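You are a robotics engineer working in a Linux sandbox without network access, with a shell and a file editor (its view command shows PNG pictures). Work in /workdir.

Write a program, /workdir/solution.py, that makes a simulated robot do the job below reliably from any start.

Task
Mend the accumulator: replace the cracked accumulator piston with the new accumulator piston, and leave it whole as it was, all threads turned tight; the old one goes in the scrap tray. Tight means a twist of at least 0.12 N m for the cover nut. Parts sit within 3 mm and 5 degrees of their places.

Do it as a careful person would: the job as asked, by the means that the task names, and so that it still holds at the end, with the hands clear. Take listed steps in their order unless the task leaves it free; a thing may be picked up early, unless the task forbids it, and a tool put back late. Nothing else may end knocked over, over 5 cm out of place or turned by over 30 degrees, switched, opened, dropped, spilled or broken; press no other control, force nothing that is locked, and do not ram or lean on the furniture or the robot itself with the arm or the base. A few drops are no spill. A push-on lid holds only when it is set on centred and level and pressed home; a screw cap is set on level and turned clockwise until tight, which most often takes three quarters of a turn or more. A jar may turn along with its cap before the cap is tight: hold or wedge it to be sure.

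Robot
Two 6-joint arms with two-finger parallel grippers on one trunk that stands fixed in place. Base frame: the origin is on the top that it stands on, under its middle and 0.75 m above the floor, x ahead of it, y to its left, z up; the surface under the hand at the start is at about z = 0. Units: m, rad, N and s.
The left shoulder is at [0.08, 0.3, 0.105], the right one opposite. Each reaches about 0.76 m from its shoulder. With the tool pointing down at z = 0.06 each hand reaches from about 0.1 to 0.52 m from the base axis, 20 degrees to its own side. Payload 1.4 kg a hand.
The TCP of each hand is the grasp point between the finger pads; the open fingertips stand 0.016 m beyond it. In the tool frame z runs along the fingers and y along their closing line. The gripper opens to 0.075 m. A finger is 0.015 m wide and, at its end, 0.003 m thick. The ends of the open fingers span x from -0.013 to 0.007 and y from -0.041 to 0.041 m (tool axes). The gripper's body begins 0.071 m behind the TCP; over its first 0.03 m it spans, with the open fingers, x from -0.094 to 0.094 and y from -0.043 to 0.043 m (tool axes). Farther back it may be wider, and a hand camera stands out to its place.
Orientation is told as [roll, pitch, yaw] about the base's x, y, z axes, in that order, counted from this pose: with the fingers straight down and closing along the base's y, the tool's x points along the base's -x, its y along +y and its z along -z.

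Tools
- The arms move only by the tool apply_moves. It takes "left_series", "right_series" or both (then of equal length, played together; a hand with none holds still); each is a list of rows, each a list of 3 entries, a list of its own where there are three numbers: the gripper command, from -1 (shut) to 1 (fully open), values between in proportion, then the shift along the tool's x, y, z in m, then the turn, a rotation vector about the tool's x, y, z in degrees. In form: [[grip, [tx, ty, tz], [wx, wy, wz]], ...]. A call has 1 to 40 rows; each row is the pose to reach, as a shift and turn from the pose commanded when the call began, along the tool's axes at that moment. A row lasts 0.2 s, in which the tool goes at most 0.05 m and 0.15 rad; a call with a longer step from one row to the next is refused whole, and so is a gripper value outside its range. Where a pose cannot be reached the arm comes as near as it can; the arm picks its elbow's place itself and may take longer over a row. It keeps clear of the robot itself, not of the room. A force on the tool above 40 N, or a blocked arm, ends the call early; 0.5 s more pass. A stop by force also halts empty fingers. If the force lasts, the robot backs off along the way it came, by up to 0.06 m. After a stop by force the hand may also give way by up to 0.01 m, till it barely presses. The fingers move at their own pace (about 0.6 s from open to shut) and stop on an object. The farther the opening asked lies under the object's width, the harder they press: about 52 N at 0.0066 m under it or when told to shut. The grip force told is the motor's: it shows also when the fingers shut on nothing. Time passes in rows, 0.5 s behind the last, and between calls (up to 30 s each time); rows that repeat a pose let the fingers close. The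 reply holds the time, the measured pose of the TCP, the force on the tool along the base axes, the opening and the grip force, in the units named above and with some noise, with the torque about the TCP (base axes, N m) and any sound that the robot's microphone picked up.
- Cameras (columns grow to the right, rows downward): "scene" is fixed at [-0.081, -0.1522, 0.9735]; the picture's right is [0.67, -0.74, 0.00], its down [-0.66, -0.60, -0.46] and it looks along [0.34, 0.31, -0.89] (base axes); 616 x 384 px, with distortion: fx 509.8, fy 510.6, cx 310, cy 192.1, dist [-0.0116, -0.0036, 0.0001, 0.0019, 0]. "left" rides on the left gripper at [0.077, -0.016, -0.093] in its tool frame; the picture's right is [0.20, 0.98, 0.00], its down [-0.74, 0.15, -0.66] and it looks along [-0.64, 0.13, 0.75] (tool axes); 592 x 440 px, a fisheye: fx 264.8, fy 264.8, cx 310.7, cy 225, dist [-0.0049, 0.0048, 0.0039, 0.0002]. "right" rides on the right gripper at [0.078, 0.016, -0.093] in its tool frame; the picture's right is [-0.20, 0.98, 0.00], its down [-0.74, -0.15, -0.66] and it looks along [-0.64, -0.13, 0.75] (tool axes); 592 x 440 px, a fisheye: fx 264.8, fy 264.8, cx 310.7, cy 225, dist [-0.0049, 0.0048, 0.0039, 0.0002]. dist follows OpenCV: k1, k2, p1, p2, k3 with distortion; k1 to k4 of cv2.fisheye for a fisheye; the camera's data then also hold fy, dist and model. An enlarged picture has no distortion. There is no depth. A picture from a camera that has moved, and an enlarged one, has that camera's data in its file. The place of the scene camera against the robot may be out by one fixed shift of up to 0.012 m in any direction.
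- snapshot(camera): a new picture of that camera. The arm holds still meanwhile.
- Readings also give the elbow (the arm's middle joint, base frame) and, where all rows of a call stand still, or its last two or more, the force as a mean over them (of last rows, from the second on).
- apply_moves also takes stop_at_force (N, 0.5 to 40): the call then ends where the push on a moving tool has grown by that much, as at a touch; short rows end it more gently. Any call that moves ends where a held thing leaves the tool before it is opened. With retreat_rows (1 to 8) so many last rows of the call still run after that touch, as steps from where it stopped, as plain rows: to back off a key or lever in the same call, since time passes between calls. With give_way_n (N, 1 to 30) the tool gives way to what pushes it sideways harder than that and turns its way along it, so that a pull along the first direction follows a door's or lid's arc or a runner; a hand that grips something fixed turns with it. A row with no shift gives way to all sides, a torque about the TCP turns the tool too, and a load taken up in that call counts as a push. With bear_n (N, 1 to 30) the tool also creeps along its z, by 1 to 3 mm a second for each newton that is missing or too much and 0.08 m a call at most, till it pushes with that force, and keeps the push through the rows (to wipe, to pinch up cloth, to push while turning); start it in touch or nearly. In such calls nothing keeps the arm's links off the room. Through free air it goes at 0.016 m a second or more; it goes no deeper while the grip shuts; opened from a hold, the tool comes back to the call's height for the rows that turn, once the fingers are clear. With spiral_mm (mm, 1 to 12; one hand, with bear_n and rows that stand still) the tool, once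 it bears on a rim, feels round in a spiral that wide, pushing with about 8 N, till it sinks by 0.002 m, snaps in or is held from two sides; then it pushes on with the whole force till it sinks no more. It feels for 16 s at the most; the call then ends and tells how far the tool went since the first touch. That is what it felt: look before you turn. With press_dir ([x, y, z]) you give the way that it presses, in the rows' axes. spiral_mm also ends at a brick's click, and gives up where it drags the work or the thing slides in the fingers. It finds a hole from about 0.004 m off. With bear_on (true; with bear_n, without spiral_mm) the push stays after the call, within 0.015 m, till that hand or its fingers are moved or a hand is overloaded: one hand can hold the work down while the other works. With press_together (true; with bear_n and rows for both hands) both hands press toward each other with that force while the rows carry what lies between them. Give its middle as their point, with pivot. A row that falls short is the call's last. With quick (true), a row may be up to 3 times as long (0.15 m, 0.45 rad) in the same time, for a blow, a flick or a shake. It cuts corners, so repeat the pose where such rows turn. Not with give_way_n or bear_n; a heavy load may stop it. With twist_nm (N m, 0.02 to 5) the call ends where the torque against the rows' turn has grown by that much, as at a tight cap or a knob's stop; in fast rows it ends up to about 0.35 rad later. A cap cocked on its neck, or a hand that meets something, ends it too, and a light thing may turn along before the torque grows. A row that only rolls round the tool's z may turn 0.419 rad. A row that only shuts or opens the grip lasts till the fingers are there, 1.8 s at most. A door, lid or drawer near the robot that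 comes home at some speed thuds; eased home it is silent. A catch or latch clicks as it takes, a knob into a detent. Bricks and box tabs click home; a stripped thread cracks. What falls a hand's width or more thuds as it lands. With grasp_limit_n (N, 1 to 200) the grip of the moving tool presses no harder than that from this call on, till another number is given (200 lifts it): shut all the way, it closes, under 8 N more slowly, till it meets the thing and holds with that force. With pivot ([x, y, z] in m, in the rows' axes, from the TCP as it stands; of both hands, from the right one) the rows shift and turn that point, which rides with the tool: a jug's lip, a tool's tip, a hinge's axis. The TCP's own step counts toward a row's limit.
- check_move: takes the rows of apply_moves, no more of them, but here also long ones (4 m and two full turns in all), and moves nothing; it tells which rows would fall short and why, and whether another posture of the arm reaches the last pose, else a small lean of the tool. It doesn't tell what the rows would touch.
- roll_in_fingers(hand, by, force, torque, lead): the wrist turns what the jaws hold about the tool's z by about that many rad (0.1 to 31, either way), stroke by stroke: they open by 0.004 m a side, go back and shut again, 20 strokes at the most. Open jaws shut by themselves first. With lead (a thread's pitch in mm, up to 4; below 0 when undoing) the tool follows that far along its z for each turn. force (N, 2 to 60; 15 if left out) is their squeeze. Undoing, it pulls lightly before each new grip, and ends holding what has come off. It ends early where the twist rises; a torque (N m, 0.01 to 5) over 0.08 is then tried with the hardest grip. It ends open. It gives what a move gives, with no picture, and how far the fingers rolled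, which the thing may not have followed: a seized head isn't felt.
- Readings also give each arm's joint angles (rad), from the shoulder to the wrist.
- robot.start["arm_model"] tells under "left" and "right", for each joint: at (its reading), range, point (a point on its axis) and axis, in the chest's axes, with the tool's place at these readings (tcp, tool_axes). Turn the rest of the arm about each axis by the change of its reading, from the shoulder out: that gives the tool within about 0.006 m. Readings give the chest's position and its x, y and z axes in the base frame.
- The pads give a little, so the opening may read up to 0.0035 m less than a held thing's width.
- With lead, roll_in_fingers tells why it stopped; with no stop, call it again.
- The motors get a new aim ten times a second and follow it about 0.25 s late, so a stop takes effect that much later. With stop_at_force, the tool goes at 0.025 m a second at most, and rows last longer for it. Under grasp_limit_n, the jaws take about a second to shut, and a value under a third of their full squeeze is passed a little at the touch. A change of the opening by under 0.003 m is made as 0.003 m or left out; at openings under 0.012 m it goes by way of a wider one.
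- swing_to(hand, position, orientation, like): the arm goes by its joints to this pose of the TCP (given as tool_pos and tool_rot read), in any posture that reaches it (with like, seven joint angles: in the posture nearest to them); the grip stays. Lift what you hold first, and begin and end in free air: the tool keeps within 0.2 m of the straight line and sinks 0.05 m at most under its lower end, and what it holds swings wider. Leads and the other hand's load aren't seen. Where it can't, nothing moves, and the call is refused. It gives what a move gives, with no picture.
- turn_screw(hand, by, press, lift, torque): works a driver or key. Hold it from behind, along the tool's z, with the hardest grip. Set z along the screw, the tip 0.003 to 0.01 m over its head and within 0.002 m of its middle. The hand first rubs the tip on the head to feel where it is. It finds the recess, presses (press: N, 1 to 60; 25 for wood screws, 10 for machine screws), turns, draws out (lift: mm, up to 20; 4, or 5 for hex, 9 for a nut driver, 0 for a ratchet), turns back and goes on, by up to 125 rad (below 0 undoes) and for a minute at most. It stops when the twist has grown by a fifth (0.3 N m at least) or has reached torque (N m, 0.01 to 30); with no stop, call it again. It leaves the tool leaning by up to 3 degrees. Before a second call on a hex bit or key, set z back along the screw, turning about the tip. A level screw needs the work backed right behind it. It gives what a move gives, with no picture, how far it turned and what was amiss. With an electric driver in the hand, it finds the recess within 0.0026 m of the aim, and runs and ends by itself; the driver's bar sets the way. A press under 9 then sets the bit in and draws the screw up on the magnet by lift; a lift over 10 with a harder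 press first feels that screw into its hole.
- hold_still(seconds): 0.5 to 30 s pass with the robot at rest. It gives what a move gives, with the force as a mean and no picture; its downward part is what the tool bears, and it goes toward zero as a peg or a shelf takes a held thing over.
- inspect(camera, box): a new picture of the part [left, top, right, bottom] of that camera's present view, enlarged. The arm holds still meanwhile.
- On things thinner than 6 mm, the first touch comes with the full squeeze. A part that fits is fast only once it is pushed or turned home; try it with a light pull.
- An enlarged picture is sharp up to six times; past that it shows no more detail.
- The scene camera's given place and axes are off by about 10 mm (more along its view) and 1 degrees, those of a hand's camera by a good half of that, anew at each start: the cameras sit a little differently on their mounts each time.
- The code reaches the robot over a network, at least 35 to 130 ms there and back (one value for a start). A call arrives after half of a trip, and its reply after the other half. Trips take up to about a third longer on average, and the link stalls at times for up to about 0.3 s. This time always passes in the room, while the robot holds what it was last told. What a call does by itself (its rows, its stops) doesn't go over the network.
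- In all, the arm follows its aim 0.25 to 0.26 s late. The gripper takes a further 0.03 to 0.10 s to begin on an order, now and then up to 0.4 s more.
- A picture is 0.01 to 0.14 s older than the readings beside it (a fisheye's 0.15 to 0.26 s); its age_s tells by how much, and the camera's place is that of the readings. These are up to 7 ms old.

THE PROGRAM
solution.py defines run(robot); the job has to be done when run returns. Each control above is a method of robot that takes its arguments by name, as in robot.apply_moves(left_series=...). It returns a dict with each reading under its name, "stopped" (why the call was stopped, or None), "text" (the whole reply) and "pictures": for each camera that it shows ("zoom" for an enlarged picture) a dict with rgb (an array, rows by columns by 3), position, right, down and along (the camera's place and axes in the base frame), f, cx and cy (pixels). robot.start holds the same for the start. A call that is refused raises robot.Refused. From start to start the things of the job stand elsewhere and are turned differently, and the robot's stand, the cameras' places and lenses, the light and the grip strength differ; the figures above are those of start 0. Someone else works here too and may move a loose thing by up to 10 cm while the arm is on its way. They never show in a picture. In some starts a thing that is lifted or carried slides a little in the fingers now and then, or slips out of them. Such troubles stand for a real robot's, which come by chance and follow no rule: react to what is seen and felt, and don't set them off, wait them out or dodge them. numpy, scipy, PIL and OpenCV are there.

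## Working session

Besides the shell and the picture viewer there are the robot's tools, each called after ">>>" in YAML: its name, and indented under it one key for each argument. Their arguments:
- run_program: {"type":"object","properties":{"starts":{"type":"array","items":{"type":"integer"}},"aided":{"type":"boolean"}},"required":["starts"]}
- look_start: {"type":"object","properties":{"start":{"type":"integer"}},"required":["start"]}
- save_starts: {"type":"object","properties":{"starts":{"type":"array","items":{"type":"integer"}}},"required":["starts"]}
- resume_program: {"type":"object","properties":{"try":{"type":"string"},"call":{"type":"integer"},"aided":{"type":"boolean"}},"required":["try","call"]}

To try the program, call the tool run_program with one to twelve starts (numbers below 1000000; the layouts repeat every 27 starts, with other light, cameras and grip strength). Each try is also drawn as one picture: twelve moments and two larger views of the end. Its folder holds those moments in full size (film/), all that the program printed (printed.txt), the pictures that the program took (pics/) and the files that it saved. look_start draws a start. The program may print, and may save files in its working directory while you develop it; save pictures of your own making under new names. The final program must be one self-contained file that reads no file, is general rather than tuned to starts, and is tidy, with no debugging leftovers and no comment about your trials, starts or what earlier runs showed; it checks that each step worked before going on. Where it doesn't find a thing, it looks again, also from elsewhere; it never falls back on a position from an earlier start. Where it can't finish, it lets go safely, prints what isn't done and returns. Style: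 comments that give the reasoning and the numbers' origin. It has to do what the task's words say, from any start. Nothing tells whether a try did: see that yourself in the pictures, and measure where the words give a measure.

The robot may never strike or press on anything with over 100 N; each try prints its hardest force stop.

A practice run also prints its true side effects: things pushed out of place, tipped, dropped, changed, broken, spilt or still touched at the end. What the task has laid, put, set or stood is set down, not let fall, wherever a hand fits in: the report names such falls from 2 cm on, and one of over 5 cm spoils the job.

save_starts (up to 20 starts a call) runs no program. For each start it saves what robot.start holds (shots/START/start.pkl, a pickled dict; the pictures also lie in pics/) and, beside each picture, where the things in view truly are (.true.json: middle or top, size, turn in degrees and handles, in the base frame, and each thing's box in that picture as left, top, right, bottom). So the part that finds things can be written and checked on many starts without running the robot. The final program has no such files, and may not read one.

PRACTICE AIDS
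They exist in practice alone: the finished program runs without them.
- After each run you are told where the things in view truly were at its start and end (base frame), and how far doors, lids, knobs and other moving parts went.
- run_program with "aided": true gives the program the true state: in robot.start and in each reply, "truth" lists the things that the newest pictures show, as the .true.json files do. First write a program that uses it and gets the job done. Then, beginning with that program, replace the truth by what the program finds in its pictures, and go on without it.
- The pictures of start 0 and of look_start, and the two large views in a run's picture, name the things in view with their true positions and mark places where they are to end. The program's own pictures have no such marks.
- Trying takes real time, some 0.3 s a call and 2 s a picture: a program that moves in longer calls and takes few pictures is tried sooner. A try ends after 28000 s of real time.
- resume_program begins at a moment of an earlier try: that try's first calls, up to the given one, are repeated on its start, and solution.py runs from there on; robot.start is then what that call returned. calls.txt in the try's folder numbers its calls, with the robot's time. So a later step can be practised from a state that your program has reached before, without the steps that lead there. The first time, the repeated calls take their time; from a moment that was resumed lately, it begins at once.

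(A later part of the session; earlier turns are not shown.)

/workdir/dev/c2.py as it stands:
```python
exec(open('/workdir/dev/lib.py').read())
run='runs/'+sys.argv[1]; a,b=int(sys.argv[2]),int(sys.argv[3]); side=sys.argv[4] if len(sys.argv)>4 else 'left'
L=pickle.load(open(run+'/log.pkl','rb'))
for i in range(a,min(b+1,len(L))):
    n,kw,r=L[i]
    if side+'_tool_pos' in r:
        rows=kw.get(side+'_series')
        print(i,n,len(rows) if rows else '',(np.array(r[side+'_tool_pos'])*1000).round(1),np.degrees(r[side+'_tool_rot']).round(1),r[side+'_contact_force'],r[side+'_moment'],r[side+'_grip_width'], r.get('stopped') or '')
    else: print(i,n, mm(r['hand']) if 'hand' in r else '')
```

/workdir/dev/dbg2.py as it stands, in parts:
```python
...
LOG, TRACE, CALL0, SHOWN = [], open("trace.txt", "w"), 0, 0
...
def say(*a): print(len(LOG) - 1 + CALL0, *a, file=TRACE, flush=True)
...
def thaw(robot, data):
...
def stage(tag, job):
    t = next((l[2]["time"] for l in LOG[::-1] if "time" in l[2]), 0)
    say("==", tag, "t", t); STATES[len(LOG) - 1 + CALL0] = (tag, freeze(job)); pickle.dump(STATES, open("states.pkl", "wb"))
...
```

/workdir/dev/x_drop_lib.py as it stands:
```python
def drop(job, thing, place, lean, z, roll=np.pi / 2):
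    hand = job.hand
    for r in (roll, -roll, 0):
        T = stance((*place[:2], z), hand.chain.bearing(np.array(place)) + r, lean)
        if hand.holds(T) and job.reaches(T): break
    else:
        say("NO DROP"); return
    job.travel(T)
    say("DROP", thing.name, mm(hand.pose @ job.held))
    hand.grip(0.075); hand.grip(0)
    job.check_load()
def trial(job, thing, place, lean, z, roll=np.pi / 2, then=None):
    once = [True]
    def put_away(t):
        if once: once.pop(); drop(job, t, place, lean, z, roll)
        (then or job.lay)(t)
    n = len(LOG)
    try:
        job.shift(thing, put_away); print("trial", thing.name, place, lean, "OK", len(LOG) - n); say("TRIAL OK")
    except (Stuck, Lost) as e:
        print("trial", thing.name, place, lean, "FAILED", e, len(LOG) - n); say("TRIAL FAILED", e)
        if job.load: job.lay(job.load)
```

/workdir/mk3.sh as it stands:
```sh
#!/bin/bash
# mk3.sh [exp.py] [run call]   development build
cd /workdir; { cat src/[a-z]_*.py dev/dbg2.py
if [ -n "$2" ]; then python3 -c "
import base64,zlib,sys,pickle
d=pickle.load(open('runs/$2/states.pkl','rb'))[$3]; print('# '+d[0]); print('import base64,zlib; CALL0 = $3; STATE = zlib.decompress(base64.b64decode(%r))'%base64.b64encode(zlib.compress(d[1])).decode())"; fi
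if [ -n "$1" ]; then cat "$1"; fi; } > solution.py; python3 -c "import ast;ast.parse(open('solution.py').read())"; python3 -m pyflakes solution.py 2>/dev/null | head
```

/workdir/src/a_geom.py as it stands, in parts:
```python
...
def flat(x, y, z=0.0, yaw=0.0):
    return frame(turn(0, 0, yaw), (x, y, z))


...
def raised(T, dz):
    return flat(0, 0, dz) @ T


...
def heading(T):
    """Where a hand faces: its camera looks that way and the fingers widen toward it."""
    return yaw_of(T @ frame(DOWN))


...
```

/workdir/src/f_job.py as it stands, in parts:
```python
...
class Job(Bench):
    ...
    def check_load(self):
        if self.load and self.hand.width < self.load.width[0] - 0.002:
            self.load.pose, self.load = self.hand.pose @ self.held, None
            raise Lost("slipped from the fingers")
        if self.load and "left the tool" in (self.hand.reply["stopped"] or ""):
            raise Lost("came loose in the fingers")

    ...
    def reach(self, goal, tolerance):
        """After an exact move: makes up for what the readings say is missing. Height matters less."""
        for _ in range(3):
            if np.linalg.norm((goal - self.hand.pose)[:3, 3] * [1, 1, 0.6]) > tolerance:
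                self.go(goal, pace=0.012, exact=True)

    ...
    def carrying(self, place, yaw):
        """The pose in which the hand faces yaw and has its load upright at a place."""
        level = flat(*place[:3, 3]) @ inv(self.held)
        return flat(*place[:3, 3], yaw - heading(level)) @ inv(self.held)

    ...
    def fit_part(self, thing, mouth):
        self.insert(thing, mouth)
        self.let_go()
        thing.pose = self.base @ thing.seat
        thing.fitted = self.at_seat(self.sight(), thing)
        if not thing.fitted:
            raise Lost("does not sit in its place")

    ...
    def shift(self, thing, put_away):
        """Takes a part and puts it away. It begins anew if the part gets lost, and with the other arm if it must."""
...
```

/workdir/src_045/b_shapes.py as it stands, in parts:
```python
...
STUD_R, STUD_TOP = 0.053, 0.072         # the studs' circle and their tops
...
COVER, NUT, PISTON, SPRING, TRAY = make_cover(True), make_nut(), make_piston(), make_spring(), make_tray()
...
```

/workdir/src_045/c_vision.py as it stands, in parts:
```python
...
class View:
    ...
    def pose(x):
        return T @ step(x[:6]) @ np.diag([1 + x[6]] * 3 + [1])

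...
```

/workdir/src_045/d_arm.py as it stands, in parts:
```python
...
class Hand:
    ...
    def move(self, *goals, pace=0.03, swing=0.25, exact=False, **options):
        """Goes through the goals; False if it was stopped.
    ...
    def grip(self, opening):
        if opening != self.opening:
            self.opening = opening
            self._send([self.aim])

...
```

>>> run_program:
  starts: [31,33,34,40,41,42,45,49,106,59,62,90]
  aided: true

```text
start 31: the program ran to its end; ended at 1658 s after 968 calls; force stops 0; side effects: none; picture: runs/045_start31/film.png
truly, at the start (base frame, m): new accumulator piston middle [0.304, -0.057, 0.022], turned 126.0 degrees; accumulator cover middle [0.298, 0.08, 0.067], turned -90.0 degrees; cover nut middle [0.338, 0.08, 0.065], turned -90.0 degrees; cover nut middle [0.258, 0.126, 0.065], turned -90.0 degrees; cover nut middle [0.259, 0.034, 0.065], turned -90.0 degrees; scrap tray top [0.401, 0.101, 0.004], turned 84.0 degrees; pump cover middle [0.36, -0.35, 0.012], turned -90.0 degrees; outer rotor middle [0.25, -0.375, 0.006], turned -90.0 degrees; scrap tray middle [0.401, 0.101, 0.014], turned 84.0 degrees; pump body middle [0.285, -0.52, 0.018], turned -90.0 degrees; pump dowel middle [0.405, -0.555, 0.017], turned -90.0 degrees; leaflet middle [0.594, 0.052, 0.133], turned -91.0 degrees; leaflet middle [0.614, -0.52, 0.133], turned -90.0 degrees; pump dowel middle [0.405, -0.595, 0.017], turned -90.0 degrees; inner rotor middle [0.415, 0.6, 0.028], turned -92.0 degrees; pump screw middle [0.405, -0.635, 0.014], turned -90.0 degrees
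truly, at the end (base frame, m): accumulator cover middle [0.298, 0.081, 0.067], turned -90.0 degrees; cover nut middle [0.338, 0.08, 0.064], turned 61.0 degrees; cover nut middle [0.259, 0.126, 0.064], turned 56.0 degrees; cover nut middle [0.259, 0.034, 0.064], turned 44.0 degrees; cracked accumulator piston middle [0.404, 0.102, 0.026], turned -75.0 degrees; scrap tray top [0.401, 0.101, 0.004], turned 84.0 degrees; outer rotor middle [0.25, -0.375, 0.006], turned -90.0 degrees; pump body middle [0.285, -0.52, 0.018], turned -90.0 degrees; pump cover middle [0.36, -0.35, 0.012], turned -90.0 degrees; pump dowel middle [0.405, -0.555, 0.017], turned -90.0 degrees; pump dowel middle [0.405, -0.595, 0.017], turned -90.0 degrees; inner rotor middle [0.415, 0.6, 0.028], turned -92.0 degrees; cross screwdriver middle [0.29, -0.745, 0.015], turned -110.0 degrees; scrap tray middle [0.401, 0.101, 0.014], turned 84.0 degrees; leaflet middle [0.614, -0.52, 0.133], turned -90.0 degrees
The accumulator is mended and the cracked piston is in the scrap tray.

start 33: the program ran to its end; ended at 1701 s after 990 calls; force stops 0; side effects: none; picture: runs/045_start33/film.png
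truly, at the start (base frame, m): new accumulator piston middle [0.348, -0.027, 0.022], turned -148.0 degrees; accumulator cover middle [0.248, 0.08, 0.067], turned -90.0 degrees; cover nut middle [0.288, 0.08, 0.065], turned -90.0 degrees; cover nut middle [0.208, 0.126, 0.065], turned -90.0 degrees; cover nut middle [0.209, 0.034, 0.065], turned -90.0 degrees; scrap tray top [0.217, -0.083, 0.004], turned -157.0 degrees; pump cover middle [0.31, -0.35, 0.012], turned -90.0 degrees; leaflet middle [0.542, 0.11, 0.133], turned -95.0 degrees; outer rotor middle [0.2, -0.375, 0.006], turned -90.0 degrees; leaflet middle [0.564, -0.52, 0.133], turned -90.0 degrees; pump dowel middle [0.355, -0.555, 0.017], turned -90.0 degrees; pump body middle [0.235, -0.52, 0.018], turned -90.0 degrees; scrap tray middle [0.217, -0.083, 0.014], turned -157.0 degrees; pump dowel middle [0.355, -0.595, 0.017], turned -90.0 degrees; inner rotor middle [0.365, 0.6, 0.028], turned -92.0 degrees; pump screw middle [0.355, -0.635, 0.014], turned -90.0 degrees
truly, at the end (base frame, m): accumulator cover middle [0.248, 0.08, 0.067], turned -90.0 degrees; cover nut middle [0.288, 0.08, 0.064], turned 56.0 degrees; cover nut middle [0.209, 0.126, 0.064], turned 52.0 degrees; cover nut middle [0.209, 0.034, 0.064], turned -78.0 degrees; cracked accumulator piston middle [0.216, -0.082, 0.026], turned -105.0 degrees; scrap tray top [0.217, -0.083, 0.004], turned -157.0 degrees; outer rotor middle [0.2, -0.375, 0.006], turned -90.0 degrees; pump body middle [0.235, -0.52, 0.018], turned -90.0 degrees; pump cover middle [0.31, -0.35, 0.012], turned -90.0 degrees; pump dowel middle [0.355, -0.555, 0.017], turned -90.0 degrees; pump dowel middle [0.355, -0.595, 0.017], turned -90.0 degrees; inner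 rotor middle [0.365, 0.6, 0.028], turned -92.0 degrees; leaflet middle [0.564, -0.52, 0.133], turned -90.0 degrees; scrap tray middle [0.217, -0.083, 0.014], turned -157.0 degrees; cross screwdriver middle [0.24, -0.745, 0.015], turned -110.0 degrees; leaflet middle [0.542, 0.11, 0.133], turned -95.0 degrees
The accumulator is mended and the cracked piston is in the scrap tray.

start 34: the program ran to its end; ended at 1585 s after 938 calls; force stops 0; side effects: none; picture: runs/045_start34/film.png
truly, at the start (base frame, m): new accumulator piston middle [0.211, 0.21, 0.022], turned -128.0 degrees; accumulator cover middle [0.298, 0.08, 0.067], turned -90.0 degrees; cover nut middle [0.338, 0.08, 0.065], turned -90.0 degrees; cover nut middle [0.258, 0.126, 0.065], turned -90.0 degrees; cover nut middle [0.259, 0.034, 0.065], turned -90.0 degrees; scrap tray top [0.37, -0.1, 0.004], turned -90.0 degrees; leaflet middle [0.507, 0.211, 0.133], turned -99.0 degrees; pump cover middle [0.36, -0.35, 0.012], turned -90.0 degrees; outer rotor middle [0.25, -0.375, 0.006], turned -90.0 degrees; scrap tray middle [0.37, -0.1, 0.014], turned -90.0 degrees; pump body middle [0.285, -0.52, 0.018], turned -90.0 degrees; pump dowel middle [0.405, -0.555, 0.017], turned -90.0 degrees; leaflet middle [0.614, -0.52, 0.133], turned -90.0 degrees; pump dowel middle [0.405, -0.595, 0.017], turned -90.0 degrees; inner rotor middle [0.415, 0.6, 0.028], turned -92.0 degrees; pump screw middle [0.405, -0.635, 0.014], turned -90.0 degrees
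truly, at the end (base frame, m): new accumulator piston middle [0.285, 0.08, 0.05], turned -143.0 degrees; accumulator cover middle [0.298, 0.08, 0.067], turned -90.0 degrees; cover nut middle [0.338, 0.08, 0.064], turned 62.0 degrees; cover nut middle [0.259, 0.126, 0.064], turned 56.0 degrees; cover nut middle [0.259, 0.034, 0.064], turned 48.0 degrees; cracked accumulator piston middle [0.372, -0.1, 0.026], turned -98.0 degrees; scrap tray top [0.37, -0.1, 0.004], turned -90.0 degrees; outer rotor middle [0.25, -0.375, 0.006], turned -90.0 degrees; pump body middle [0.285, -0.52, 0.018], turned -90.0 degrees; pump cover middle [0.36, -0.35, 0.012], turned -90.0 degrees; pump dowel middle [0.405, -0.555, 0.017], turned -90.0 degrees; inner rotor middle [0.415, 0.6, 0.028], turned -92.0 degrees; pump dowel middle [0.405, -0.595, 0.017], turned -90.0 degrees; leaflet middle [0.507, 0.211, 0.133], turned -99.0 degrees; scrap tray middle [0.37, -0.1, 0.014], turned -90.0 degrees; cross screwdriver middle [0.29, -0.745, 0.015], turned -110.0 degrees
The accumulator is mended and the cracked piston is in the scrap tray.

start 40: the program ran to its end; ended at 1503 s after 929 calls; force stops 0; side effects: none; picture: runs/045_start40/film.png
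truly, at the start (base frame, m): new accumulator piston middle [0.281, 0.302, 0.022], turned -60.0 degrees; accumulator cover middle [0.298, 0.18, 0.067], turned -90.0 degrees; cover nut middle [0.338, 0.18, 0.065], turned -90.0 degrees; cover nut middle [0.258, 0.226, 0.065], turned -90.0 degrees; cover nut middle [0.259, 0.134, 0.065], turned -90.0 degrees; scrap tray top [0.37, 0.0, 0.004], turned -90.0 degrees; pump cover middle [0.36, -0.25, 0.012], turned -90.0 degrees; leaflet middle [0.567, 0.271, 0.133], turned -86.0 degrees; outer rotor middle [0.25, -0.275, 0.006], turned -90.0 degrees; pump dowel middle [0.405, -0.455, 0.017], turned -90.0 degrees; pump body middle [0.285, -0.42, 0.018], turned -90.0 degrees; pump dowel middle [0.405, -0.495, 0.017], turned -90.0 degrees; leaflet middle [0.614, -0.42, 0.133], turned -90.0 degrees; pump screw middle [0.405, -0.535, 0.014], turned -90.0 degrees; pump screw middle [0.405, -0.575, 0.014], turned -90.0 degrees; scrap tray middle [0.37, 0.0, 0.014], turned -90.0 degrees
truly, at the end (base frame, m): new accumulator piston middle [0.285, 0.18, 0.05], turned -90.0 degrees; accumulator cover middle [0.298, 0.18, 0.067], turned -90.0 degrees; cover nut middle [0.338, 0.18, 0.064], turned 72.0 degrees; cover nut middle [0.259, 0.226, 0.064], turned 78.0 degrees; cover nut middle [0.259, 0.134, 0.064], turned 128.0 degrees; cracked accumulator piston middle [0.371, -0.001, 0.026], turned -106.0 degrees; scrap tray top [0.37, 0.0, 0.004], turned -90.0 degrees; pump body middle [0.285, -0.42, 0.018], turned -90.0 degrees; outer rotor middle [0.25, -0.275, 0.006], turned -90.0 degrees; pump dowel middle [0.405, -0.455, 0.017], turned -90.0 degrees; pump cover middle [0.36, -0.25, 0.012], turned -90.0 degrees; pump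 dowel middle [0.405, -0.495, 0.017], turned -90.0 degrees; cross screwdriver middle [0.29, -0.645, 0.015], turned -110.0 degrees; leaflet middle [0.567, 0.271, 0.133], turned -86.0 degrees; leaflet middle [0.614, -0.42, 0.133], turned -90.0 degrees; inner rotor middle [0.415, 0.7, 0.028], turned -92.0 degrees
The accumulator is mended and the cracked piston is in the scrap tray.

start 41: the program ran to its end; ended at 1668 s after 1030 calls; force stops 0; side effects: none; picture: runs/045_start41/film.png
truly, at the start (base frame, m): new accumulator piston middle [0.125, -0.01, 0.022], turned 149.0 degrees; accumulator cover middle [0.298, 0.03, 0.067], turned -90.0 degrees; cover nut middle [0.338, 0.03, 0.065], turned -90.0 degrees; cover nut middle [0.258, 0.076, 0.065], turned -90.0 degrees; cover nut middle [0.259, -0.016, 0.065], turned -90.0 degrees; scrap tray top [0.332, -0.112, 0.004], turned 47.0 degrees; pump cover middle [0.36, -0.4, 0.012], turned -90.0 degrees; scrap tray middle [0.332, -0.112, 0.014], turned 47.0 degrees; outer rotor middle [0.25, -0.425, 0.006], turned -90.0 degrees; inner rotor middle [0.415, 0.55, 0.028], turned -92.0 degrees; pump body middle [0.285, -0.57, 0.018], turned -90.0 degrees; leaflet middle [0.565, 0.019, 0.133], turned -97.0 degrees; pump dowel middle [0.405, -0.605, 0.017], turned -90.0 degrees; leaflet middle [0.614, -0.57, 0.133], turned -90.0 degrees; pump dowel middle [0.405, -0.645, 0.017], turned -90.0 degrees; pump screw middle [0.405, -0.685, 0.014], turned -90.0 degrees
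truly, at the end (base frame, m): accumulator cover middle [0.298, 0.03, 0.067], turned -90.0 degrees; cover nut middle [0.338, 0.03, 0.064], turned 54.0 degrees; cover nut middle [0.259, 0.076, 0.064], turned 49.0 degrees; cover nut middle [0.259, -0.016, 0.064], turned -80.0 degrees; cracked accumulator piston middle [0.336, -0.115, 0.026], turned -96.0 degrees; scrap tray top [0.332, -0.112, 0.004], turned 47.0 degrees; outer rotor middle [0.25, -0.425, 0.006], turned -90.0 degrees; pump cover middle [0.36, -0.4, 0.012], turned -90.0 degrees; pump body middle [0.285, -0.57, 0.018], turned -90.0 degrees; inner rotor middle [0.415, 0.55, 0.028], turned -92.0 degrees; pump dowel middle [0.405, -0.605, 0.017], turned -90.0 degrees; scrap tray middle [0.332, -0.112, 0.014], turned 47.0 degrees; pump dowel middle [0.405, -0.645, 0.017], turned -90.0 degrees; pump screw middle [0.405, -0.685, 0.014], turned -90.0 degrees; pump screw middle [0.405, -0.725, 0.014], turned -90.0 degrees; leaflet middle [0.614, -0.57, 0.133], turned -90.0 degrees
The accumulator is mended and the cracked piston is in the scrap tray.

start 42: the program ran to its end; ended at 1595 s after 964 calls; force stops 0; side effects: none; picture: runs/045_start42/film.png
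truly, at the start (base frame, m): new accumulator piston middle [0.302, 0.182, 0.022], turned -45.0 degrees; accumulator cover middle [0.248, 0.08, 0.067], turned -90.0 degrees; cover nut middle [0.288, 0.08, 0.065], turned -90.0 degrees; cover nut middle [0.208, 0.126, 0.065], turned -90.0 degrees; cover nut middle [0.209, 0.034, 0.065], turned -90.0 degrees; scrap tray top [0.325, -0.026, 0.004], turned -175.0 degrees; pump cover middle [0.31, -0.35, 0.012], turned -90.0 degrees; outer rotor middle [0.2, -0.375, 0.006], turned -90.0 degrees; leaflet middle [0.564, -0.52, 0.133], turned -90.0 degrees; pump dowel middle [0.355, -0.555, 0.017], turned -90.0 degrees; pump body middle [0.235, -0.52, 0.018], turned -90.0 degrees; scrap tray middle [0.325, -0.026, 0.014], turned -175.0 degrees; leaflet middle [0.542, -0.015, 0.133], turned -90.0 degrees; pump dowel middle [0.355, -0.595, 0.017], turned -90.0 degrees; inner rotor middle [0.365, 0.6, 0.028], turned -92.0 degrees; pump screw middle [0.355, -0.635, 0.014], turned -90.0 degrees
truly, at the end (base frame, m): new accumulator piston middle [0.235, 0.08, 0.05], turned -72.0 degrees; accumulator cover middle [0.248, 0.08, 0.067], turned -90.0 degrees; cover nut middle [0.288, 0.08, 0.064], turned 56.0 degrees; cover nut middle [0.208, 0.126, 0.064], turned 51.0 degrees; cover nut middle [0.209, 0.034, 0.064], turned -79.0 degrees; cracked accumulator piston middle [0.327, -0.028, 0.026], turned -89.0 degrees; scrap tray top [0.325, -0.026, 0.004], turned -175.0 degrees; outer rotor middle [0.2, -0.375, 0.006], turned -90.0 degrees; pump cover middle [0.31, -0.35, 0.012], turned -90.0 degrees; pump body middle [0.235, -0.52, 0.018], turned -90.0 degrees; pump dowel middle [0.355, -0.555, 0.017], turned -90.0 degrees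; pump dowel middle [0.355, -0.595, 0.017], turned -90.0 degrees; inner rotor middle [0.365, 0.6, 0.028], turned -92.0 degrees; leaflet middle [0.564, -0.52, 0.133], turned -90.0 degrees; cross screwdriver middle [0.24, -0.745, 0.015], turned -110.0 degrees; scrap tray middle [0.325, -0.026, 0.014], turned -175.0 degrees
The accumulator is mended and the cracked piston is in the scrap tray.

start 45: the program ran to its end; ended at 2041 s after 1374 calls; force stops 0; side effects: none; picture: runs/045_start45/film.png
truly, at the start (base frame, m): new accumulator piston middle [0.188, 0.009, 0.022], turned -141.0 degrees; accumulator cover middle [0.198, 0.18, 0.067], turned -90.0 degrees; cover nut middle [0.238, 0.18, 0.065], turned -90.0 degrees; cover nut middle [0.158, 0.226, 0.065], turned -90.0 degrees; cover nut middle [0.159, 0.134, 0.065], turned -90.0 degrees; scrap tray top [0.301, 0.101, 0.004], turned -93.0 degrees; leaflet middle [0.514, -0.42, 0.133], turned -90.0 degrees; pump cover middle [0.26, -0.25, 0.012], turned -90.0 degrees; pump dowel middle [0.305, -0.455, 0.017], turned -90.0 degrees; scrap tray middle [0.301, 0.101, 0.014], turned -93.0 degrees; leaflet middle [0.518, 0.083, 0.133], turned -91.0 degrees; pump dowel middle [0.305, -0.495, 0.017], turned -90.0 degrees; pump body middle [0.185, -0.42, 0.018], turned -90.0 degrees; outer rotor middle [0.15, -0.275, 0.006], turned -90.0 degrees; pump screw middle [0.305, -0.535, 0.014], turned -90.0 degrees; pump screw middle [0.305, -0.575, 0.014], turned -90.0 degrees
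truly, at the end (base frame, m): accumulator cover middle [0.198, 0.181, 0.067], turned -90.0 degrees; cover nut middle [0.238, 0.18, 0.064], turned 62.0 degrees; cover nut middle [0.159, 0.226, 0.064], turned 67.0 degrees; cover nut middle [0.159, 0.134, 0.064], turned 44.0 degrees; cracked accumulator piston middle [0.302, 0.102, 0.026], turned -88.0 degrees; scrap tray top [0.301, 0.101, 0.004], turned -93.0 degrees; pump body middle [0.185, -0.42, 0.018], turned -90.0 degrees; pump dowel middle [0.305, -0.455, 0.017], turned -90.0 degrees; pump dowel middle [0.305, -0.495, 0.017], turned -90.0 degrees; outer rotor middle [0.15, -0.275, 0.006], turned -90.0 degrees; pump screw middle [0.305, -0.535, 0.014], turned -90.0 degrees; pump cover middle [0.26, -0.25, 0.012], turned -90.0 degrees; pump screw middle [0.305, -0.575, 0.014], turned -90.0 degrees; leaflet middle [0.514, -0.42, 0.133], turned -90.0 degrees; cross screwdriver middle [0.19, -0.645, 0.015], turned -110.0 degrees; inner rotor middle [0.315, 0.7, 0.028], turned -92.0 degrees
The accumulator is mended and the cracked piston is in the scrap tray.

start 49: the program ran to its end; ended at 1638 s after 959 calls; force stops 0; side effects: none; picture: runs/045_start49/film.png
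truly, at the start (base frame, m): new accumulator piston middle [0.225, 0.185, 0.022], turned 110.0 degrees; accumulator cover middle [0.298, 0.08, 0.067], turned -90.0 degrees; cover nut middle [0.338, 0.08, 0.065], turned -90.0 degrees; cover nut middle [0.258, 0.126, 0.065], turned -90.0 degrees; cover nut middle [0.259, 0.034, 0.065], turned -90.0 degrees; scrap tray top [0.392, 0.0, 0.004], turned 96.0 degrees; pump cover middle [0.36, -0.35, 0.012], turned -90.0 degrees; outer rotor middle [0.25, -0.375, 0.006], turned -90.0 degrees; pump body middle [0.285, -0.52, 0.018], turned -90.0 degrees; pump dowel middle [0.405, -0.555, 0.017], turned -90.0 degrees; leaflet middle [0.614, -0.52, 0.133], turned -90.0 degrees; scrap tray middle [0.392, 0.0, 0.014], turned 96.0 degrees; pump dowel middle [0.405, -0.595, 0.017], turned -90.0 degrees; inner rotor middle [0.415, 0.6, 0.028], turned -92.0 degrees; leaflet middle [0.578, 0.019, 0.133], turned -94.0 degrees; pump screw middle [0.405, -0.635, 0.014], turned -90.0 degrees
truly, at the end (base frame, m): new accumulator piston middle [0.285, 0.08, 0.05], turned 101.0 degrees; accumulator cover middle [0.298, 0.081, 0.067], turned -90.0 degrees; cover nut middle [0.338, 0.08, 0.064], turned 63.0 degrees; cover nut middle [0.258, 0.126, 0.064], turned 51.0 degrees; cover nut middle [0.259, 0.034, 0.064], turned 49.0 degrees; cracked accumulator piston middle [0.393, -0.001, 0.026], turned -89.0 degrees; scrap tray top [0.392, 0.0, 0.004], turned 96.0 degrees; outer rotor middle [0.25, -0.375, 0.006], turned -90.0 degrees; pump body middle [0.285, -0.52, 0.018], turned -90.0 degrees; pump cover middle [0.36, -0.35, 0.012], turned -90.0 degrees; pump dowel middle [0.405, -0.555, 0.017], turned -90.0 degrees; pump dowel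 middle [0.405, -0.595, 0.017], turned -90.0 degrees; inner rotor middle [0.415, 0.6, 0.028], turned -92.0 degrees; cross screwdriver middle [0.29, -0.745, 0.015], turned -110.0 degrees; leaflet middle [0.614, -0.52, 0.133], turned -90.0 degrees
The accumulator is mended and the cracked piston is in the scrap tray.

start 106: the program ran to its end; ended at 1725 s after 1015 calls; force stops 0; side effects: none; picture: runs/045_start106/film.png
truly, at the start (base frame, m): new accumulator piston middle [0.222, 0.253, 0.022], turned -154.0 degrees; accumulator cover middle [0.198, 0.08, 0.067], turned -90.0 degrees; cover nut middle [0.238, 0.08, 0.065], turned -90.0 degrees; cover nut middle [0.158, 0.126, 0.065], turned -90.0 degrees; cover nut middle [0.159, 0.034, 0.065], turned -90.0 degrees; scrap tray top [0.161, -0.116, 0.004], turned 130.0 degrees; leaflet middle [0.49, 0.185, 0.133], turned -93.0 degrees; pump cover middle [0.26, -0.35, 0.012], turned -90.0 degrees; leaflet middle [0.514, -0.52, 0.133], turned -90.0 degrees; outer rotor middle [0.15, -0.375, 0.006], turned -90.0 degrees; pump dowel middle [0.305, -0.555, 0.017], turned -90.0 degrees; scrap tray middle [0.161, -0.116, 0.014], turned 130.0 degrees; pump body middle [0.185, -0.52, 0.018], turned -90.0 degrees; pump dowel middle [0.305, -0.595, 0.017], turned -90.0 degrees; pump screw middle [0.305, -0.635, 0.014], turned -90.0 degrees; inner rotor middle [0.315, 0.6, 0.028], turned -92.0 degrees
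truly, at the end (base frame, m): new accumulator piston middle [0.185, 0.08, 0.05], turned 160.0 degrees; accumulator cover middle [0.198, 0.08, 0.067], turned -90.0 degrees; cover nut middle [0.238, 0.08, 0.064], turned 46.0 degrees; cover nut middle [0.158, 0.126, 0.064], turned -69.0 degrees; cover nut middle [0.158, 0.034, 0.064], turned 86.0 degrees; cracked accumulator piston middle [0.161, -0.12, 0.026], turned -107.0 degrees; scrap tray top [0.161, -0.116, 0.004], turned 130.0 degrees; pump cover middle [0.26, -0.35, 0.012], turned -90.0 degrees; outer rotor middle [0.15, -0.375, 0.006], turned -90.0 degrees; pump body middle [0.185, -0.52, 0.018], turned -90.0 degrees; pump dowel middle [0.305, -0.555, 0.017], turned -90.0 degrees; pump dowel middle [0.305, -0.595, 0.017], turned -90.0 degrees; inner rotor middle [0.315, 0.6, 0.028], turned -92.0 degrees; leaflet middle [0.514, -0.52, 0.133], turned -90.0 degrees; leaflet middle [0.49, 0.185, 0.133], turned -93.0 degrees; scrap tray middle [0.161, -0.116, 0.014], turned 130.0 degrees
The accumulator is mended and the cracked piston is in the scrap tray.

start 59: the program ran to its end; ended at 2090 s after 1401 calls; force stops 0; side effects: none; picture: runs/045_start59/film.png
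truly, at the start (base frame, m): new accumulator piston middle [0.213, 0.318, 0.022], turned 35.0 degrees; accumulator cover middle [0.198, 0.18, 0.067], turned -90.0 degrees; cover nut middle [0.238, 0.18, 0.065], turned -90.0 degrees; cover nut middle [0.158, 0.226, 0.065], turned -90.0 degrees; cover nut middle [0.159, 0.134, 0.065], turned -90.0 degrees; scrap tray top [0.27, 0.0, 0.004], turned -90.0 degrees; leaflet middle [0.514, -0.42, 0.133], turned -90.0 degrees; pump cover middle [0.26, -0.25, 0.012], turned -90.0 degrees; leaflet middle [0.456, 0.179, 0.133], turned -90.0 degrees; pump dowel middle [0.305, -0.455, 0.017], turned -90.0 degrees; pump dowel middle [0.305, -0.495, 0.017], turned -90.0 degrees; pump body middle [0.185, -0.42, 0.018], turned -90.0 degrees; outer rotor middle [0.15, -0.275, 0.006], turned -90.0 degrees; pump screw middle [0.305, -0.535, 0.014], turned -90.0 degrees; pump screw middle [0.305, -0.575, 0.014], turned -90.0 degrees; scrap tray middle [0.27, 0.0, 0.014], turned -90.0 degrees
truly, at the end (base frame, m): new accumulator piston middle [0.185, 0.18, 0.05], turned -48.0 degrees; accumulator cover middle [0.197, 0.18, 0.067], turned -90.0 degrees; cover nut middle [0.238, 0.18, 0.064], turned 67.0 degrees; cover nut middle [0.158, 0.226, 0.064], turned -64.0 degrees; cover nut middle [0.159, 0.134, 0.064], turned -81.0 degrees; cracked accumulator piston middle [0.269, 0.0, 0.026], turned -101.0 degrees; scrap tray top [0.27, 0.0, 0.004], turned -90.0 degrees; pump body middle [0.185, -0.42, 0.018], turned -90.0 degrees; pump dowel middle [0.305, -0.455, 0.017], turned -90.0 degrees; pump dowel middle [0.305, -0.495, 0.017], turned -90.0 degrees; pump screw middle [0.305, -0.535, 0.014], turned -90.0 degrees; outer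 rotor middle [0.15, -0.275, 0.006], turned -90.0 degrees; pump cover middle [0.26, -0.25, 0.012], turned -90.0 degrees; pump screw middle [0.305, -0.575, 0.014], turned -90.0 degrees; leaflet middle [0.514, -0.42, 0.133], turned -90.0 degrees; cross screwdriver middle [0.19, -0.645, 0.015], turned -110.0 degrees
The cover slipped from the fingers.
The accumulator is mended and the cracked piston is in the scrap tray.

start 62: the program ran to its end; ended at 1643 s after 989 calls; force stops 0; side effects: none; picture: runs/045_start62/film.png
truly, at the start (base frame, m): new accumulator piston middle [0.087, 0.147, 0.022], turned -133.0 degrees; accumulator cover middle [0.198, 0.03, 0.067], turned -90.0 degrees; cover nut middle [0.238, 0.03, 0.065], turned -90.0 degrees; cover nut middle [0.158, 0.076, 0.065], turned -90.0 degrees; cover nut middle [0.159, -0.016, 0.065], turned -90.0 degrees; scrap tray top [0.103, -0.141, 0.004], turned 11.0 degrees; leaflet middle [0.43, 0.149, 0.133], turned -99.0 degrees; pump cover middle [0.26, -0.4, 0.012], turned -90.0 degrees; inner rotor middle [0.315, 0.55, 0.028], turned -92.0 degrees; leaflet middle [0.514, -0.57, 0.133], turned -90.0 degrees; outer rotor middle [0.15, -0.425, 0.006], turned -90.0 degrees; pump dowel middle [0.305, -0.605, 0.017], turned -90.0 degrees; scrap tray middle [0.103, -0.141, 0.014], turned 11.0 degrees; pump body middle [0.185, -0.57, 0.018], turned -90.0 degrees; pump dowel middle [0.305, -0.645, 0.017], turned -90.0 degrees; pump screw middle [0.305, -0.685, 0.014], turned -90.0 degrees
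truly, at the end (base frame, m): accumulator cover middle [0.198, 0.03, 0.067], turned -90.0 degrees; cover nut middle [0.238, 0.03, 0.064], turned 44.0 degrees; cover nut middle [0.159, 0.076, 0.064], turned 94.0 degrees; cover nut middle [0.159, -0.016, 0.064], turned 88.0 degrees; cracked accumulator piston middle [0.103, -0.142, 0.026], turned -110.0 degrees; scrap tray top [0.103, -0.141, 0.004], turned 11.0 degrees; pump cover middle [0.26, -0.4, 0.012], turned -90.0 degrees; outer rotor middle [0.15, -0.425, 0.006], turned -90.0 degrees; inner rotor middle [0.315, 0.55, 0.028], turned -92.0 degrees; pump body middle [0.185, -0.57, 0.018], turned -90.0 degrees; pump dowel middle [0.305, -0.605, 0.017], turned -90.0 degrees; leaflet middle [0.43, 0.149, 0.133], turned -99.0 degrees; leaflet middle [0.514, -0.57, 0.133], turned -90.0 degrees; scrap tray middle [0.103, -0.141, 0.014], turned 11.0 degrees; cross screwdriver middle [0.19, -0.795, 0.015], turned -110.0 degrees
The accumulator is mended and the cracked piston is in the scrap tray.

start 90: the program ran to its end; ended at 1608 s after 999 calls; force stops 0; side effects: none; picture: runs/045_start90/film.png
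truly, at the start (base frame, m): new accumulator piston middle [0.149, -0.16, 0.022], turned -38.0 degrees; accumulator cover middle [0.197, -0.013, 0.067], turned -135.0 degrees; cover nut middle [0.225, -0.041, 0.065], turned -135.0 degrees; cover nut middle [0.201, 0.048, 0.065], turned -135.0 degrees; cover nut middle [0.136, -0.017, 0.065], turned -135.0 degrees; scrap tray top [0.322, -0.06, 0.004], turned 164.0 degrees; leaflet middle [0.426, -0.238, 0.133], turned -135.0 degrees; inner rotor middle [0.647, 0.272, 0.028], turned -137.0 degrees; scrap tray middle [0.322, -0.06, 0.014], turned 164.0 degrees
truly, at the end (base frame, m): accumulator cover middle [0.196, -0.013, 0.067], turned -135.0 degrees; cover nut middle [0.225, -0.041, 0.064], turned 33.0 degrees; cover nut middle [0.201, 0.048, 0.064], turned 42.0 degrees; cover nut middle [0.136, -0.017, 0.064], turned 27.0 degrees; cracked accumulator piston middle [0.322, -0.059, 0.026], turned -123.0 degrees; scrap tray top [0.322, -0.06, 0.004], turned 164.0 degrees; leaflet middle [0.426, -0.238, 0.133], turned -135.0 degrees; leaflet middle [-0.004, -0.66, 0.133], turned -135.0 degrees; pump cover middle [-0.064, -0.361, 0.012], turned -135.0 degrees
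The new piston does not come away.
The cover slipped from the fingers.
The accumulator is mended and the cracked piston is in the scrap tray.
```

```bash
cd /workdir; python3 dev/audit.py runs/045_* | cut -c1-330; for r in 045_start90 045_start59; do echo "## $r"; grep -B9 -A9 '== lost' runs/$r/trace.txt | grep -v leeway | cut -c1-150; done
```

```text
045_start106 sight min 0.63 n<.55 0 seat [(0.58, 'covernut'), (0.61, 'covernut')] spot [(0.72, 'cover5', '560'), (0.77, 'cover15', '424')] wide 0
    entered [3.5, 4.2, 5.8, 1.4, 1.6, 4.6, 4.2, 1.9, 1.4, 3.7] above -1.2..1.0 leeway 33 margin 22 twist ['0.4', '0.35', '0.38'] pull no<=0.7 yes>=8.3 F 14@256 [] []
045_start31 sight min 0.62 n<.55 0 seat [(0.55, 'covernut'), (0.58, 'covernut')] spot [(0.79, 'cover5', '570'), (0.82, 'scraptra', '475')] wide 0
    entered [4.7, 5.7, 2.3, 5.4, 4.3, 5.6, 3.1] above -2.0..0.7 leeway 61 margin 35 twist ['0.43', '0.37', '0.37'] pull no<=0.6 yes>=8.6 F 16@256 [] []
045_start33 sight min 0.67 n<.55 0 seat [(0.61, 'covernut'), (0.61, 'covernut')] spot [(0.78, 'cover5', '574'), (0.79, 'cover15', '440')] wide 0
    entered [5.7, 5.0, 5.5, 1.8, 4.5, 5.6, 6.3] above -1.6..0.4 leeway 51 margin 35 twist ['0.38', '0.33', '0.44'] pull no<=0.7 yes>=8.5 F 16@389 [] []
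045_start34 sight min 0.61 n<.55 0 seat [(0.6, 'covernut'), (0.61, 'covernut')] spot [(0.79, 'cover5', '545'), (0.79, 'scraptra', '463')] wide 0
    entered [3.8, 4.4, 5.8, 5.3, 4.5, 6.4] above -2.0..-0.0 leeway 26 margin 34 twist ['0.4', '0.37', '0.36'] pull no<=0.5 yes>=7.5 F 13@243 [] []
045_start40 sight min 0.61 n<.55 0 seat [(0.61, 'covernut'), (0.64, 'covernut')] spot [(0.82, 'scraptra', '467'), (0.85, 'cover5', '539')] wide 0
    entered [5.5, 5.1, 4.9, 4.9, 4.9, 2.0, 2.0, 4.9] above -3.3..0.6 leeway 15 margin 29 twist ['0.49', '0.34', '0.35'] pull no<=0.7 yes>=9.2 F 14@130 [] []
045_start41 sight min 0.63 n<.55 0 seat [(0.41, 'covernut'), (0.52, 'covernut')] spot [(0.74, 'cover5', '603'), (0.77, 'newpis', '531')] wide 0
    entered [4.6, 4.1, 5.9, 3.8, 5.0, 3.8] above -1.8..1.4 leeway 55 margin 29 twist ['0.37', '0.34', '0.41'] pull no<=0.8 yes>=7.7 F 16@146 [] []
045_start42 sight min 0.64 n<.55 0 seat [(0.54, 'covernut'), (0.55, 'spring0.5')] spot [(0.76, 'cover5', '550'), (0.79, 'cover15', '418')] wide 0
    entered [6.6, 4.7, 5.1, 1.6, 2.6, 4.9, 2.4, 1.3, 4.6] above -3.2..1.4 leeway 15 margin 30 twist ['0.36', '0.35', '0.35'] pull no<=0.5 yes>=8.1 F 15@252 [] []
045_start45 sight min 0.59 n<.55 0 seat [(0.58, 'covernut'), (0.59, 'covernut')] spot [(0.76, 'cover5', '753'), (0.81, 'cover15', '630')] wide 0
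    entered [3.7, 4.4, 5.0, 4.6, 1.5, 5.1, 5.0] above -3.5..1.3 leeway 45 margin 35 twist ['0.41', '0.35', '0.39'] pull no<=0.5 yes>=10.4 F 17@461 [] []
045_start49 sight min 0.63 n<.55 0 seat [(0.61, 'covernut'), (0.62, 'covernut')] spot [(0.78, 'cover15', '429'), (0.78, 'cover5', '567')] wide 0
    entered [5.1, 5.4, 4.5, 4.9, 6.1, 0.4, 5.5, 6.6] above -1.9..3.9 leeway 68 margin 35 twist ['0.35', '0.37', '0.35'] pull no<=0.5 yes>=7.0 F 14@264 [] []
045_start59 sight min 0.56 n<.55 0 seat [(0.51, 'covernut'), (0.53, 'covernut')] spot [(0.75, 'cover5', '799'), (0.76, 'cover5', '781')] wide 0
    entered [5.2, 5.0, 4.3, 4.6, 4.3, 4.0] above -2.8..0.1 leeway 29 margin 11 twist ['0.36', '0.43', '0.36'] pull no<=0.6 yes>=5.5 F 14@477 ['787 !! stopped in row 6 (left'] ['lost cover']
045_start62 sight min 0.65 n<.55 0 seat [(0.65, 'covernut'), (0.65, 'spring0.6')] spot [(0.72, 'cover5', '586'), (0.79, 'cover15', '449')] wide 0
    entered [3.9, 4.9, 5.9, 5.4, 5.4, 1.4, 2.2, 6.1] above -2.1..1.3 leeway 13 margin 17 twist ['0.41', '0.36', '0.37'] pull no<=0.8 yes>=6.4 F 16@390 [] []
045_start90 sight min 0.63 n<.55 0 seat [(0.64, 'spring0.6'), (0.66, 'covernut')] spot [(0.01, 'covernut', '750'), (0.77, 'scraptra', '483')] wide 1
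    entered [5.1, 5.4, 4.9, 0.4, 6.2, 1.5, 2.3, 5.2, 5.4] above -3.3..-0.1 leeway 1000 margin 34 twist ['0.33', '0.37', '0.38'] pull no<=0.8 yes>=7.8 F 13@258 ['584 !! stopped in row 6 (left'] ['lost new', 'lost cover']
## 045_start90
494       spot scrap tray 15 0.89/0.90 333.2 -61.3 -0.5 0.0 0.5 -15.9
494 == take new piston t 822.5
498       spot new piston 20 0.82/1.00 162.4 -161.5 1.8 -0.2 0.1 0.0
499    approach -0 lean 0.12
501       spot new piston 15 0.89/1.00 161.5 -161.8 2.2 -0.2 0.2 0.0
503       spot new piston 5 0.91/0.97 160.9 -162.4 2.8 -0.3 0.1 0.0
506    shut new piston 0.0148 58.0
510 == lost new piston t 845.9
510 == take new piston t 845.9
514          true new accumulator piston [148, -160, 22] -37.0 0
514       spot new piston 20 0.83/1.00 160.8 -160.8 0.5 -0.1 0.1 0.3
515    approach -0 lean 0.12
520       spot new piston 15 0.90/1.00 160.2 -162.1 1.5 -0.1 0.1 0.3
524       spot new piston 5 0.91/0.97 159.0 -161.5 1.6 0.2 0.3 0.3
529    shut new piston 0.0148 57.6
--
573       spot cover 20 0.92/1.00 320.8 114.4 -4.9 0.5 0.1 -15.1
574    approach -0 lean 0.00
576       spot cover 15 0.86/1.00 319.9 112.2 -4.3 0.6 0.0 -15.1
578       spot cover 5 0.81/0.98 320.6 112.5 -4.5 0.6 0.1 -14.7
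581    shut cover 0.0372 57.5
582 == put cover t 944.5
584    !! stopped in row 6 (left hand): the held thing left the tool; the commanded pose is now the measured one
584 == lost cover t 946.5
585 == take cover t 947.6
591          true accumulator cover [323, 105, 15] -106.0 0
591       spot cover 20 0.91/1.00 323.6 107.3 -2.9 0.4 0.0 -15.8
592    approach 0 lean 0.00
594       spot cover 15 0.86/1.00 322.5 105.7 -4.4 0.5 0.1 -15.9
596       spot cover 5 0.80/0.99 322.4 106.0 -4.5 0.8 0.0 -15.7
599    shut cover 0.0372 57.1
## 045_start59
772 == take cover t 1146.8
776       spot cover 20 0.89/1.00 244.1 445.5 -1.0 0.8 -0.6 82.7
777    approach 0 lean 0.00
779       spot cover 15 0.80/0.97 244.7 445.2 -0.3 1.5 -0.4 82.7
781       spot cover 5 0.76/0.93 244.8 444.2 0.1 1.9 -0.1 82.8
786    shut cover 0.0372 58.0
787    !! stopped in row 6 (left hand): the held thing left the tool; the commanded pose is now the measured one
787 == lost cover t 1171.3
788 == take cover t 1172.5
794          true accumulator cover [254, 454, 15] -10.0 0
794       spot cover 20 0.88/1.00 243.4 446.6 -1.0 0.9 -0.6 81.3
795    approach 0 lean 0.00
797       spot cover 15 0.80/0.99 243.9 445.8 -0.1 1.6 -0.4 81.3
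799       spot cover 5 0.75/0.93 244.5 445.7 -0.1 1.8 -0.2 81.4
804    shut cover 0.0372 57.4
```

```bash
cd /workdir && python3 dev/c2.py 045_start90 504 509 | cut -c1-170; python3 dev/c2.py 045_start90 528 531 | cut -c1-170; python3 dev/c2.py 045_start90 581 585 | cut -c1-170;  python3 dev/c2.py 045_start59 786 788 | cut -c1-170
cat dev/x_drop_lib.py - > dev/x_drop3.py <<'EOF'
def over(job, thing, dz, dx, dy, then=None):
    """Takes the part from its seat, lets it go so far above, and recovers; then puts it back."""
    once = [True]
    def put_away(t):
        if once:
            once.pop(); hand = job.hand
            T = job.carrying(flat(dx, dy, dz) @ job.base @ t.seat, heading(hand.pose))
            hand.move(raised(hand.pose, max(0, T[2, 3] - hand.pose[2, 3])), T, pace=0.01, exact=True); job.reach(T, 0.001)
            say("DROP", t.name, dz, dx, dy); hand.grip(t.opening + 0.01); hand.grip(0.0001 + (0.02 if t.shape is not NUT else 0)); hand.width = 0; job.check_load()
        then(t)
    n = len(LOG)
    try:
        job.shift(thing, put_away); print("trial", thing.name, dz, dx, dy, "OK", len(LOG) - n); say("TRIAL OK"); return True
    except (Stuck, Lost) as e:
        print("trial", thing.name, dz, dx, dy, "FAILED", e, len(LOG) - n); say("TRIAL FAILED", e); return False
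def main(robot):
    job = thaw(robot, STATE)
    back = lambda mouth: lambda part: job.fit_part(part, mouth)
    for a in [(0.03, 0, 0), (0.045, 0.002, 0), (0.045, 0.0, 0.006), (0.045, 0.015, 0.01)]:
        if not over(job, job.cover, *a, back(STUD_TOP)): break
    stage("end", job)
EOF
./mk3.sh dev/x_drop3.py 037_start38 388
```

```text
504 apply_moves 6 [ 157.6 -153.    48.1] [  0.7  -5.  -79.4] [0.6, -1.0, 3.1] [0.05, 0.09, -0.04] 0.0476 
505 apply_moves 1 [ 157.4 -152.9   47.3] [  1.   -4.9 -79.3] [2.5, -7.4, 5.8] [0.02, 0.15, -0.06] 0.0151 
506 apply_moves 1 [ 157.4 -152.9   47.3] [  1.   -4.9 -79.3] [1.7, -9.1, 7.0] [0.04, 0.16, -0.08] 0.0148 
507 apply_moves 6 [ 157.2 -153.    66.7] [  1.2  -5.  -79. ] [1.6, -7.2, -0.4] [0.02, 0.02, -0.1] 0.0148 
508 apply_moves 2 [ 157.  -153.    62.9] [  1.4  -4.8 -79. ] [2.5, -9.1, 1.9] [0.01, 0.05, -0.08] 0.0148 
509 apply_moves 1 [ 157.5 -153.1   62.4] [  1.4  -4.7 -79. ] [0.3, -0.3, 0.7] [-0.02, 0.02, 0.0] 0.0398 
528 apply_moves 1 [ 155.4 -151.8   45.7] [  0.9  -5.  -79.6] [-1.1, 8.1, 1.0] [-0.07, 0.09, -0.06] 0.0151 
529 apply_moves 1 [ 155.5 -151.8   45.7] [  1.   -5.  -79.6] [-1.5, 9.3, -0.1] [-0.07, 0.09, -0.02] 0.0148 
530 apply_moves 6 [ 155.1 -150.6   73.9] [  1.2  -4.9 -79.4] [0.8, -2.6, -1.4] [-0.01, 0.02, -0.04] 0.0148 
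531 check_move 
581 apply_moves 1 [311.8 120.4  25.3] [  0.6   2.5 -37.1] [1.6, 0.6, 4.2] [-0.2, 0.13, 0.02] 0.0372 
582 apply_moves 6 [309.6 121.6  53. ] [  0.9   3.1 -36.9] [0.8, 0.1, -4.4] [-0.03, 0.02, -0.03] 0.0372 
583 check_move 
584 apply_moves 17 [295.  104.4 127.4] [  0.8   3.2 -40.9] [2.1, -1.7, -0.8] [-0.07, 0.04, -0.01] 0.0 stopped in row 6 (left hand): the held thing left the tool; the comm
585 apply_moves 1 [295.1 104.5 127.5] [  0.8   3.2 -40.9] [1.2, -1.0, 0.7] [-0.04, 0.03, 0.02] 0.0564 
786 apply_moves 1 [252.2 443.4  25.5] [-1.  -0.3 40.1] [1.9, 2.7, 4.2] [-0.05, 0.05, -0.03] 0.0372 
787 apply_moves 6 [249.5 441.6  57.8] [-0.8 -0.5 40. ] [0.9, 0.6, -0.7] [0.02, -0.01, 0.03] 0.0 stopped in row 6 (left hand): the held thing left the tool; the commanded 
788 apply_moves 1 [249.4 441.8  57.8] [-0.8 -0.5 40.2] [0.0, -0.6, -0.3] [0.01, 0.02, 0.03] 0.0562 
```

>>> resume_program:
  try: "037_start38"
  call: 388
  aided: true

```text
start 38: the program ran to its end; ended at 1293 s after 365 calls; force stops 0; side effects: none; picture: runs/046_start38/film.png
truly, at the start (base frame, m): new accumulator piston middle [0.108, 0.1, 0.022], turned -155.0 degrees; accumulator cover middle [0.248, 0.08, 0.067], turned -90.0 degrees; cover nut middle [0.288, 0.08, 0.065], turned -90.0 degrees; cover nut middle [0.208, 0.126, 0.065], turned -90.0 degrees; cover nut middle [0.209, 0.034, 0.065], turned -90.0 degrees; scrap tray top [0.179, -0.069, 0.004], turned 64.0 degrees; pump cover middle [0.31, -0.35, 0.012], turned -90.0 degrees; outer rotor middle [0.2, -0.375, 0.006], turned -90.0 degrees; leaflet middle [0.488, 0.11, 0.133], turned -80.0 degrees; leaflet middle [0.564, -0.52, 0.133], turned -90.0 degrees; pump dowel middle [0.355, -0.555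, 0.017], turned -90.0 degrees; pump body middle [0.235, -0.52, 0.018], turned -90.0 degrees; pump dowel middle [0.355, -0.595, 0.017], turned -90.0 degrees; inner rotor middle [0.365, 0.6, 0.028], turned -92.0 degrees; scrap tray middle [0.179, -0.069, 0.014], turned 64.0 degrees; pump screw middle [0.355, -0.635, 0.014], turned -90.0 degrees
truly, at the end (base frame, m): new accumulator piston middle [0.108, 0.1, 0.022], turned -155.0 degrees; accumulator cover middle [0.249, 0.087, 0.089], turned -89.0 degrees; cover nut middle [0.426, 0.399, 0.006], turned 45.0 degrees; cover nut middle [0.256, 0.284, 0.006], turned 25.0 degrees; cover nut middle [0.326, -0.045, 0.006], turned -144.0 degrees; cracked accumulator piston middle [0.235, 0.08, 0.05], turned -90.0 degrees; scrap tray top [0.179, -0.069, 0.004], turned 64.0 degrees; pump cover middle [0.31, -0.35, 0.012], turned -90.0 degrees; outer rotor middle [0.2, -0.375, 0.006], turned -90.0 degrees; pump body middle [0.235, -0.52, 0.018], turned -90.0 degrees; pump dowel middle [0.355, -0.555, 0.017], turned -90.0 degrees; pump dowel middle [0.355, -0.595, 0.017], turned -90.0 degrees; leaflet middle [0.564, -0.52, 0.133], turned -90.0 degrees; pump screw middle [0.355, -0.635, 0.014], turned -90.0 degrees; inner rotor middle [0.365, 0.6, 0.028], turned -92.0 degrees; pump screw middle [0.355, -0.675, 0.014], turned -90.0 degrees
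The cover slipped from the fingers.
trial cover 0.03 0 0 OK 44
The cover slipped from the fingers.
trial cover 0.045 0.002 0 OK 46
The cover slipped from the fingers.
For the left arm, the cover is not to be found.
For the right arm, the cover is not to be found.
For the left arm, the cover is not to be found.
For the right arm, the cover is not to be found.
For the left arm, the cover is not to be found.
For the right arm, the cover is not to be found.
trial cover 0.045 0.0 0.006 FAILED the cover did not get there in seven goes 275
```

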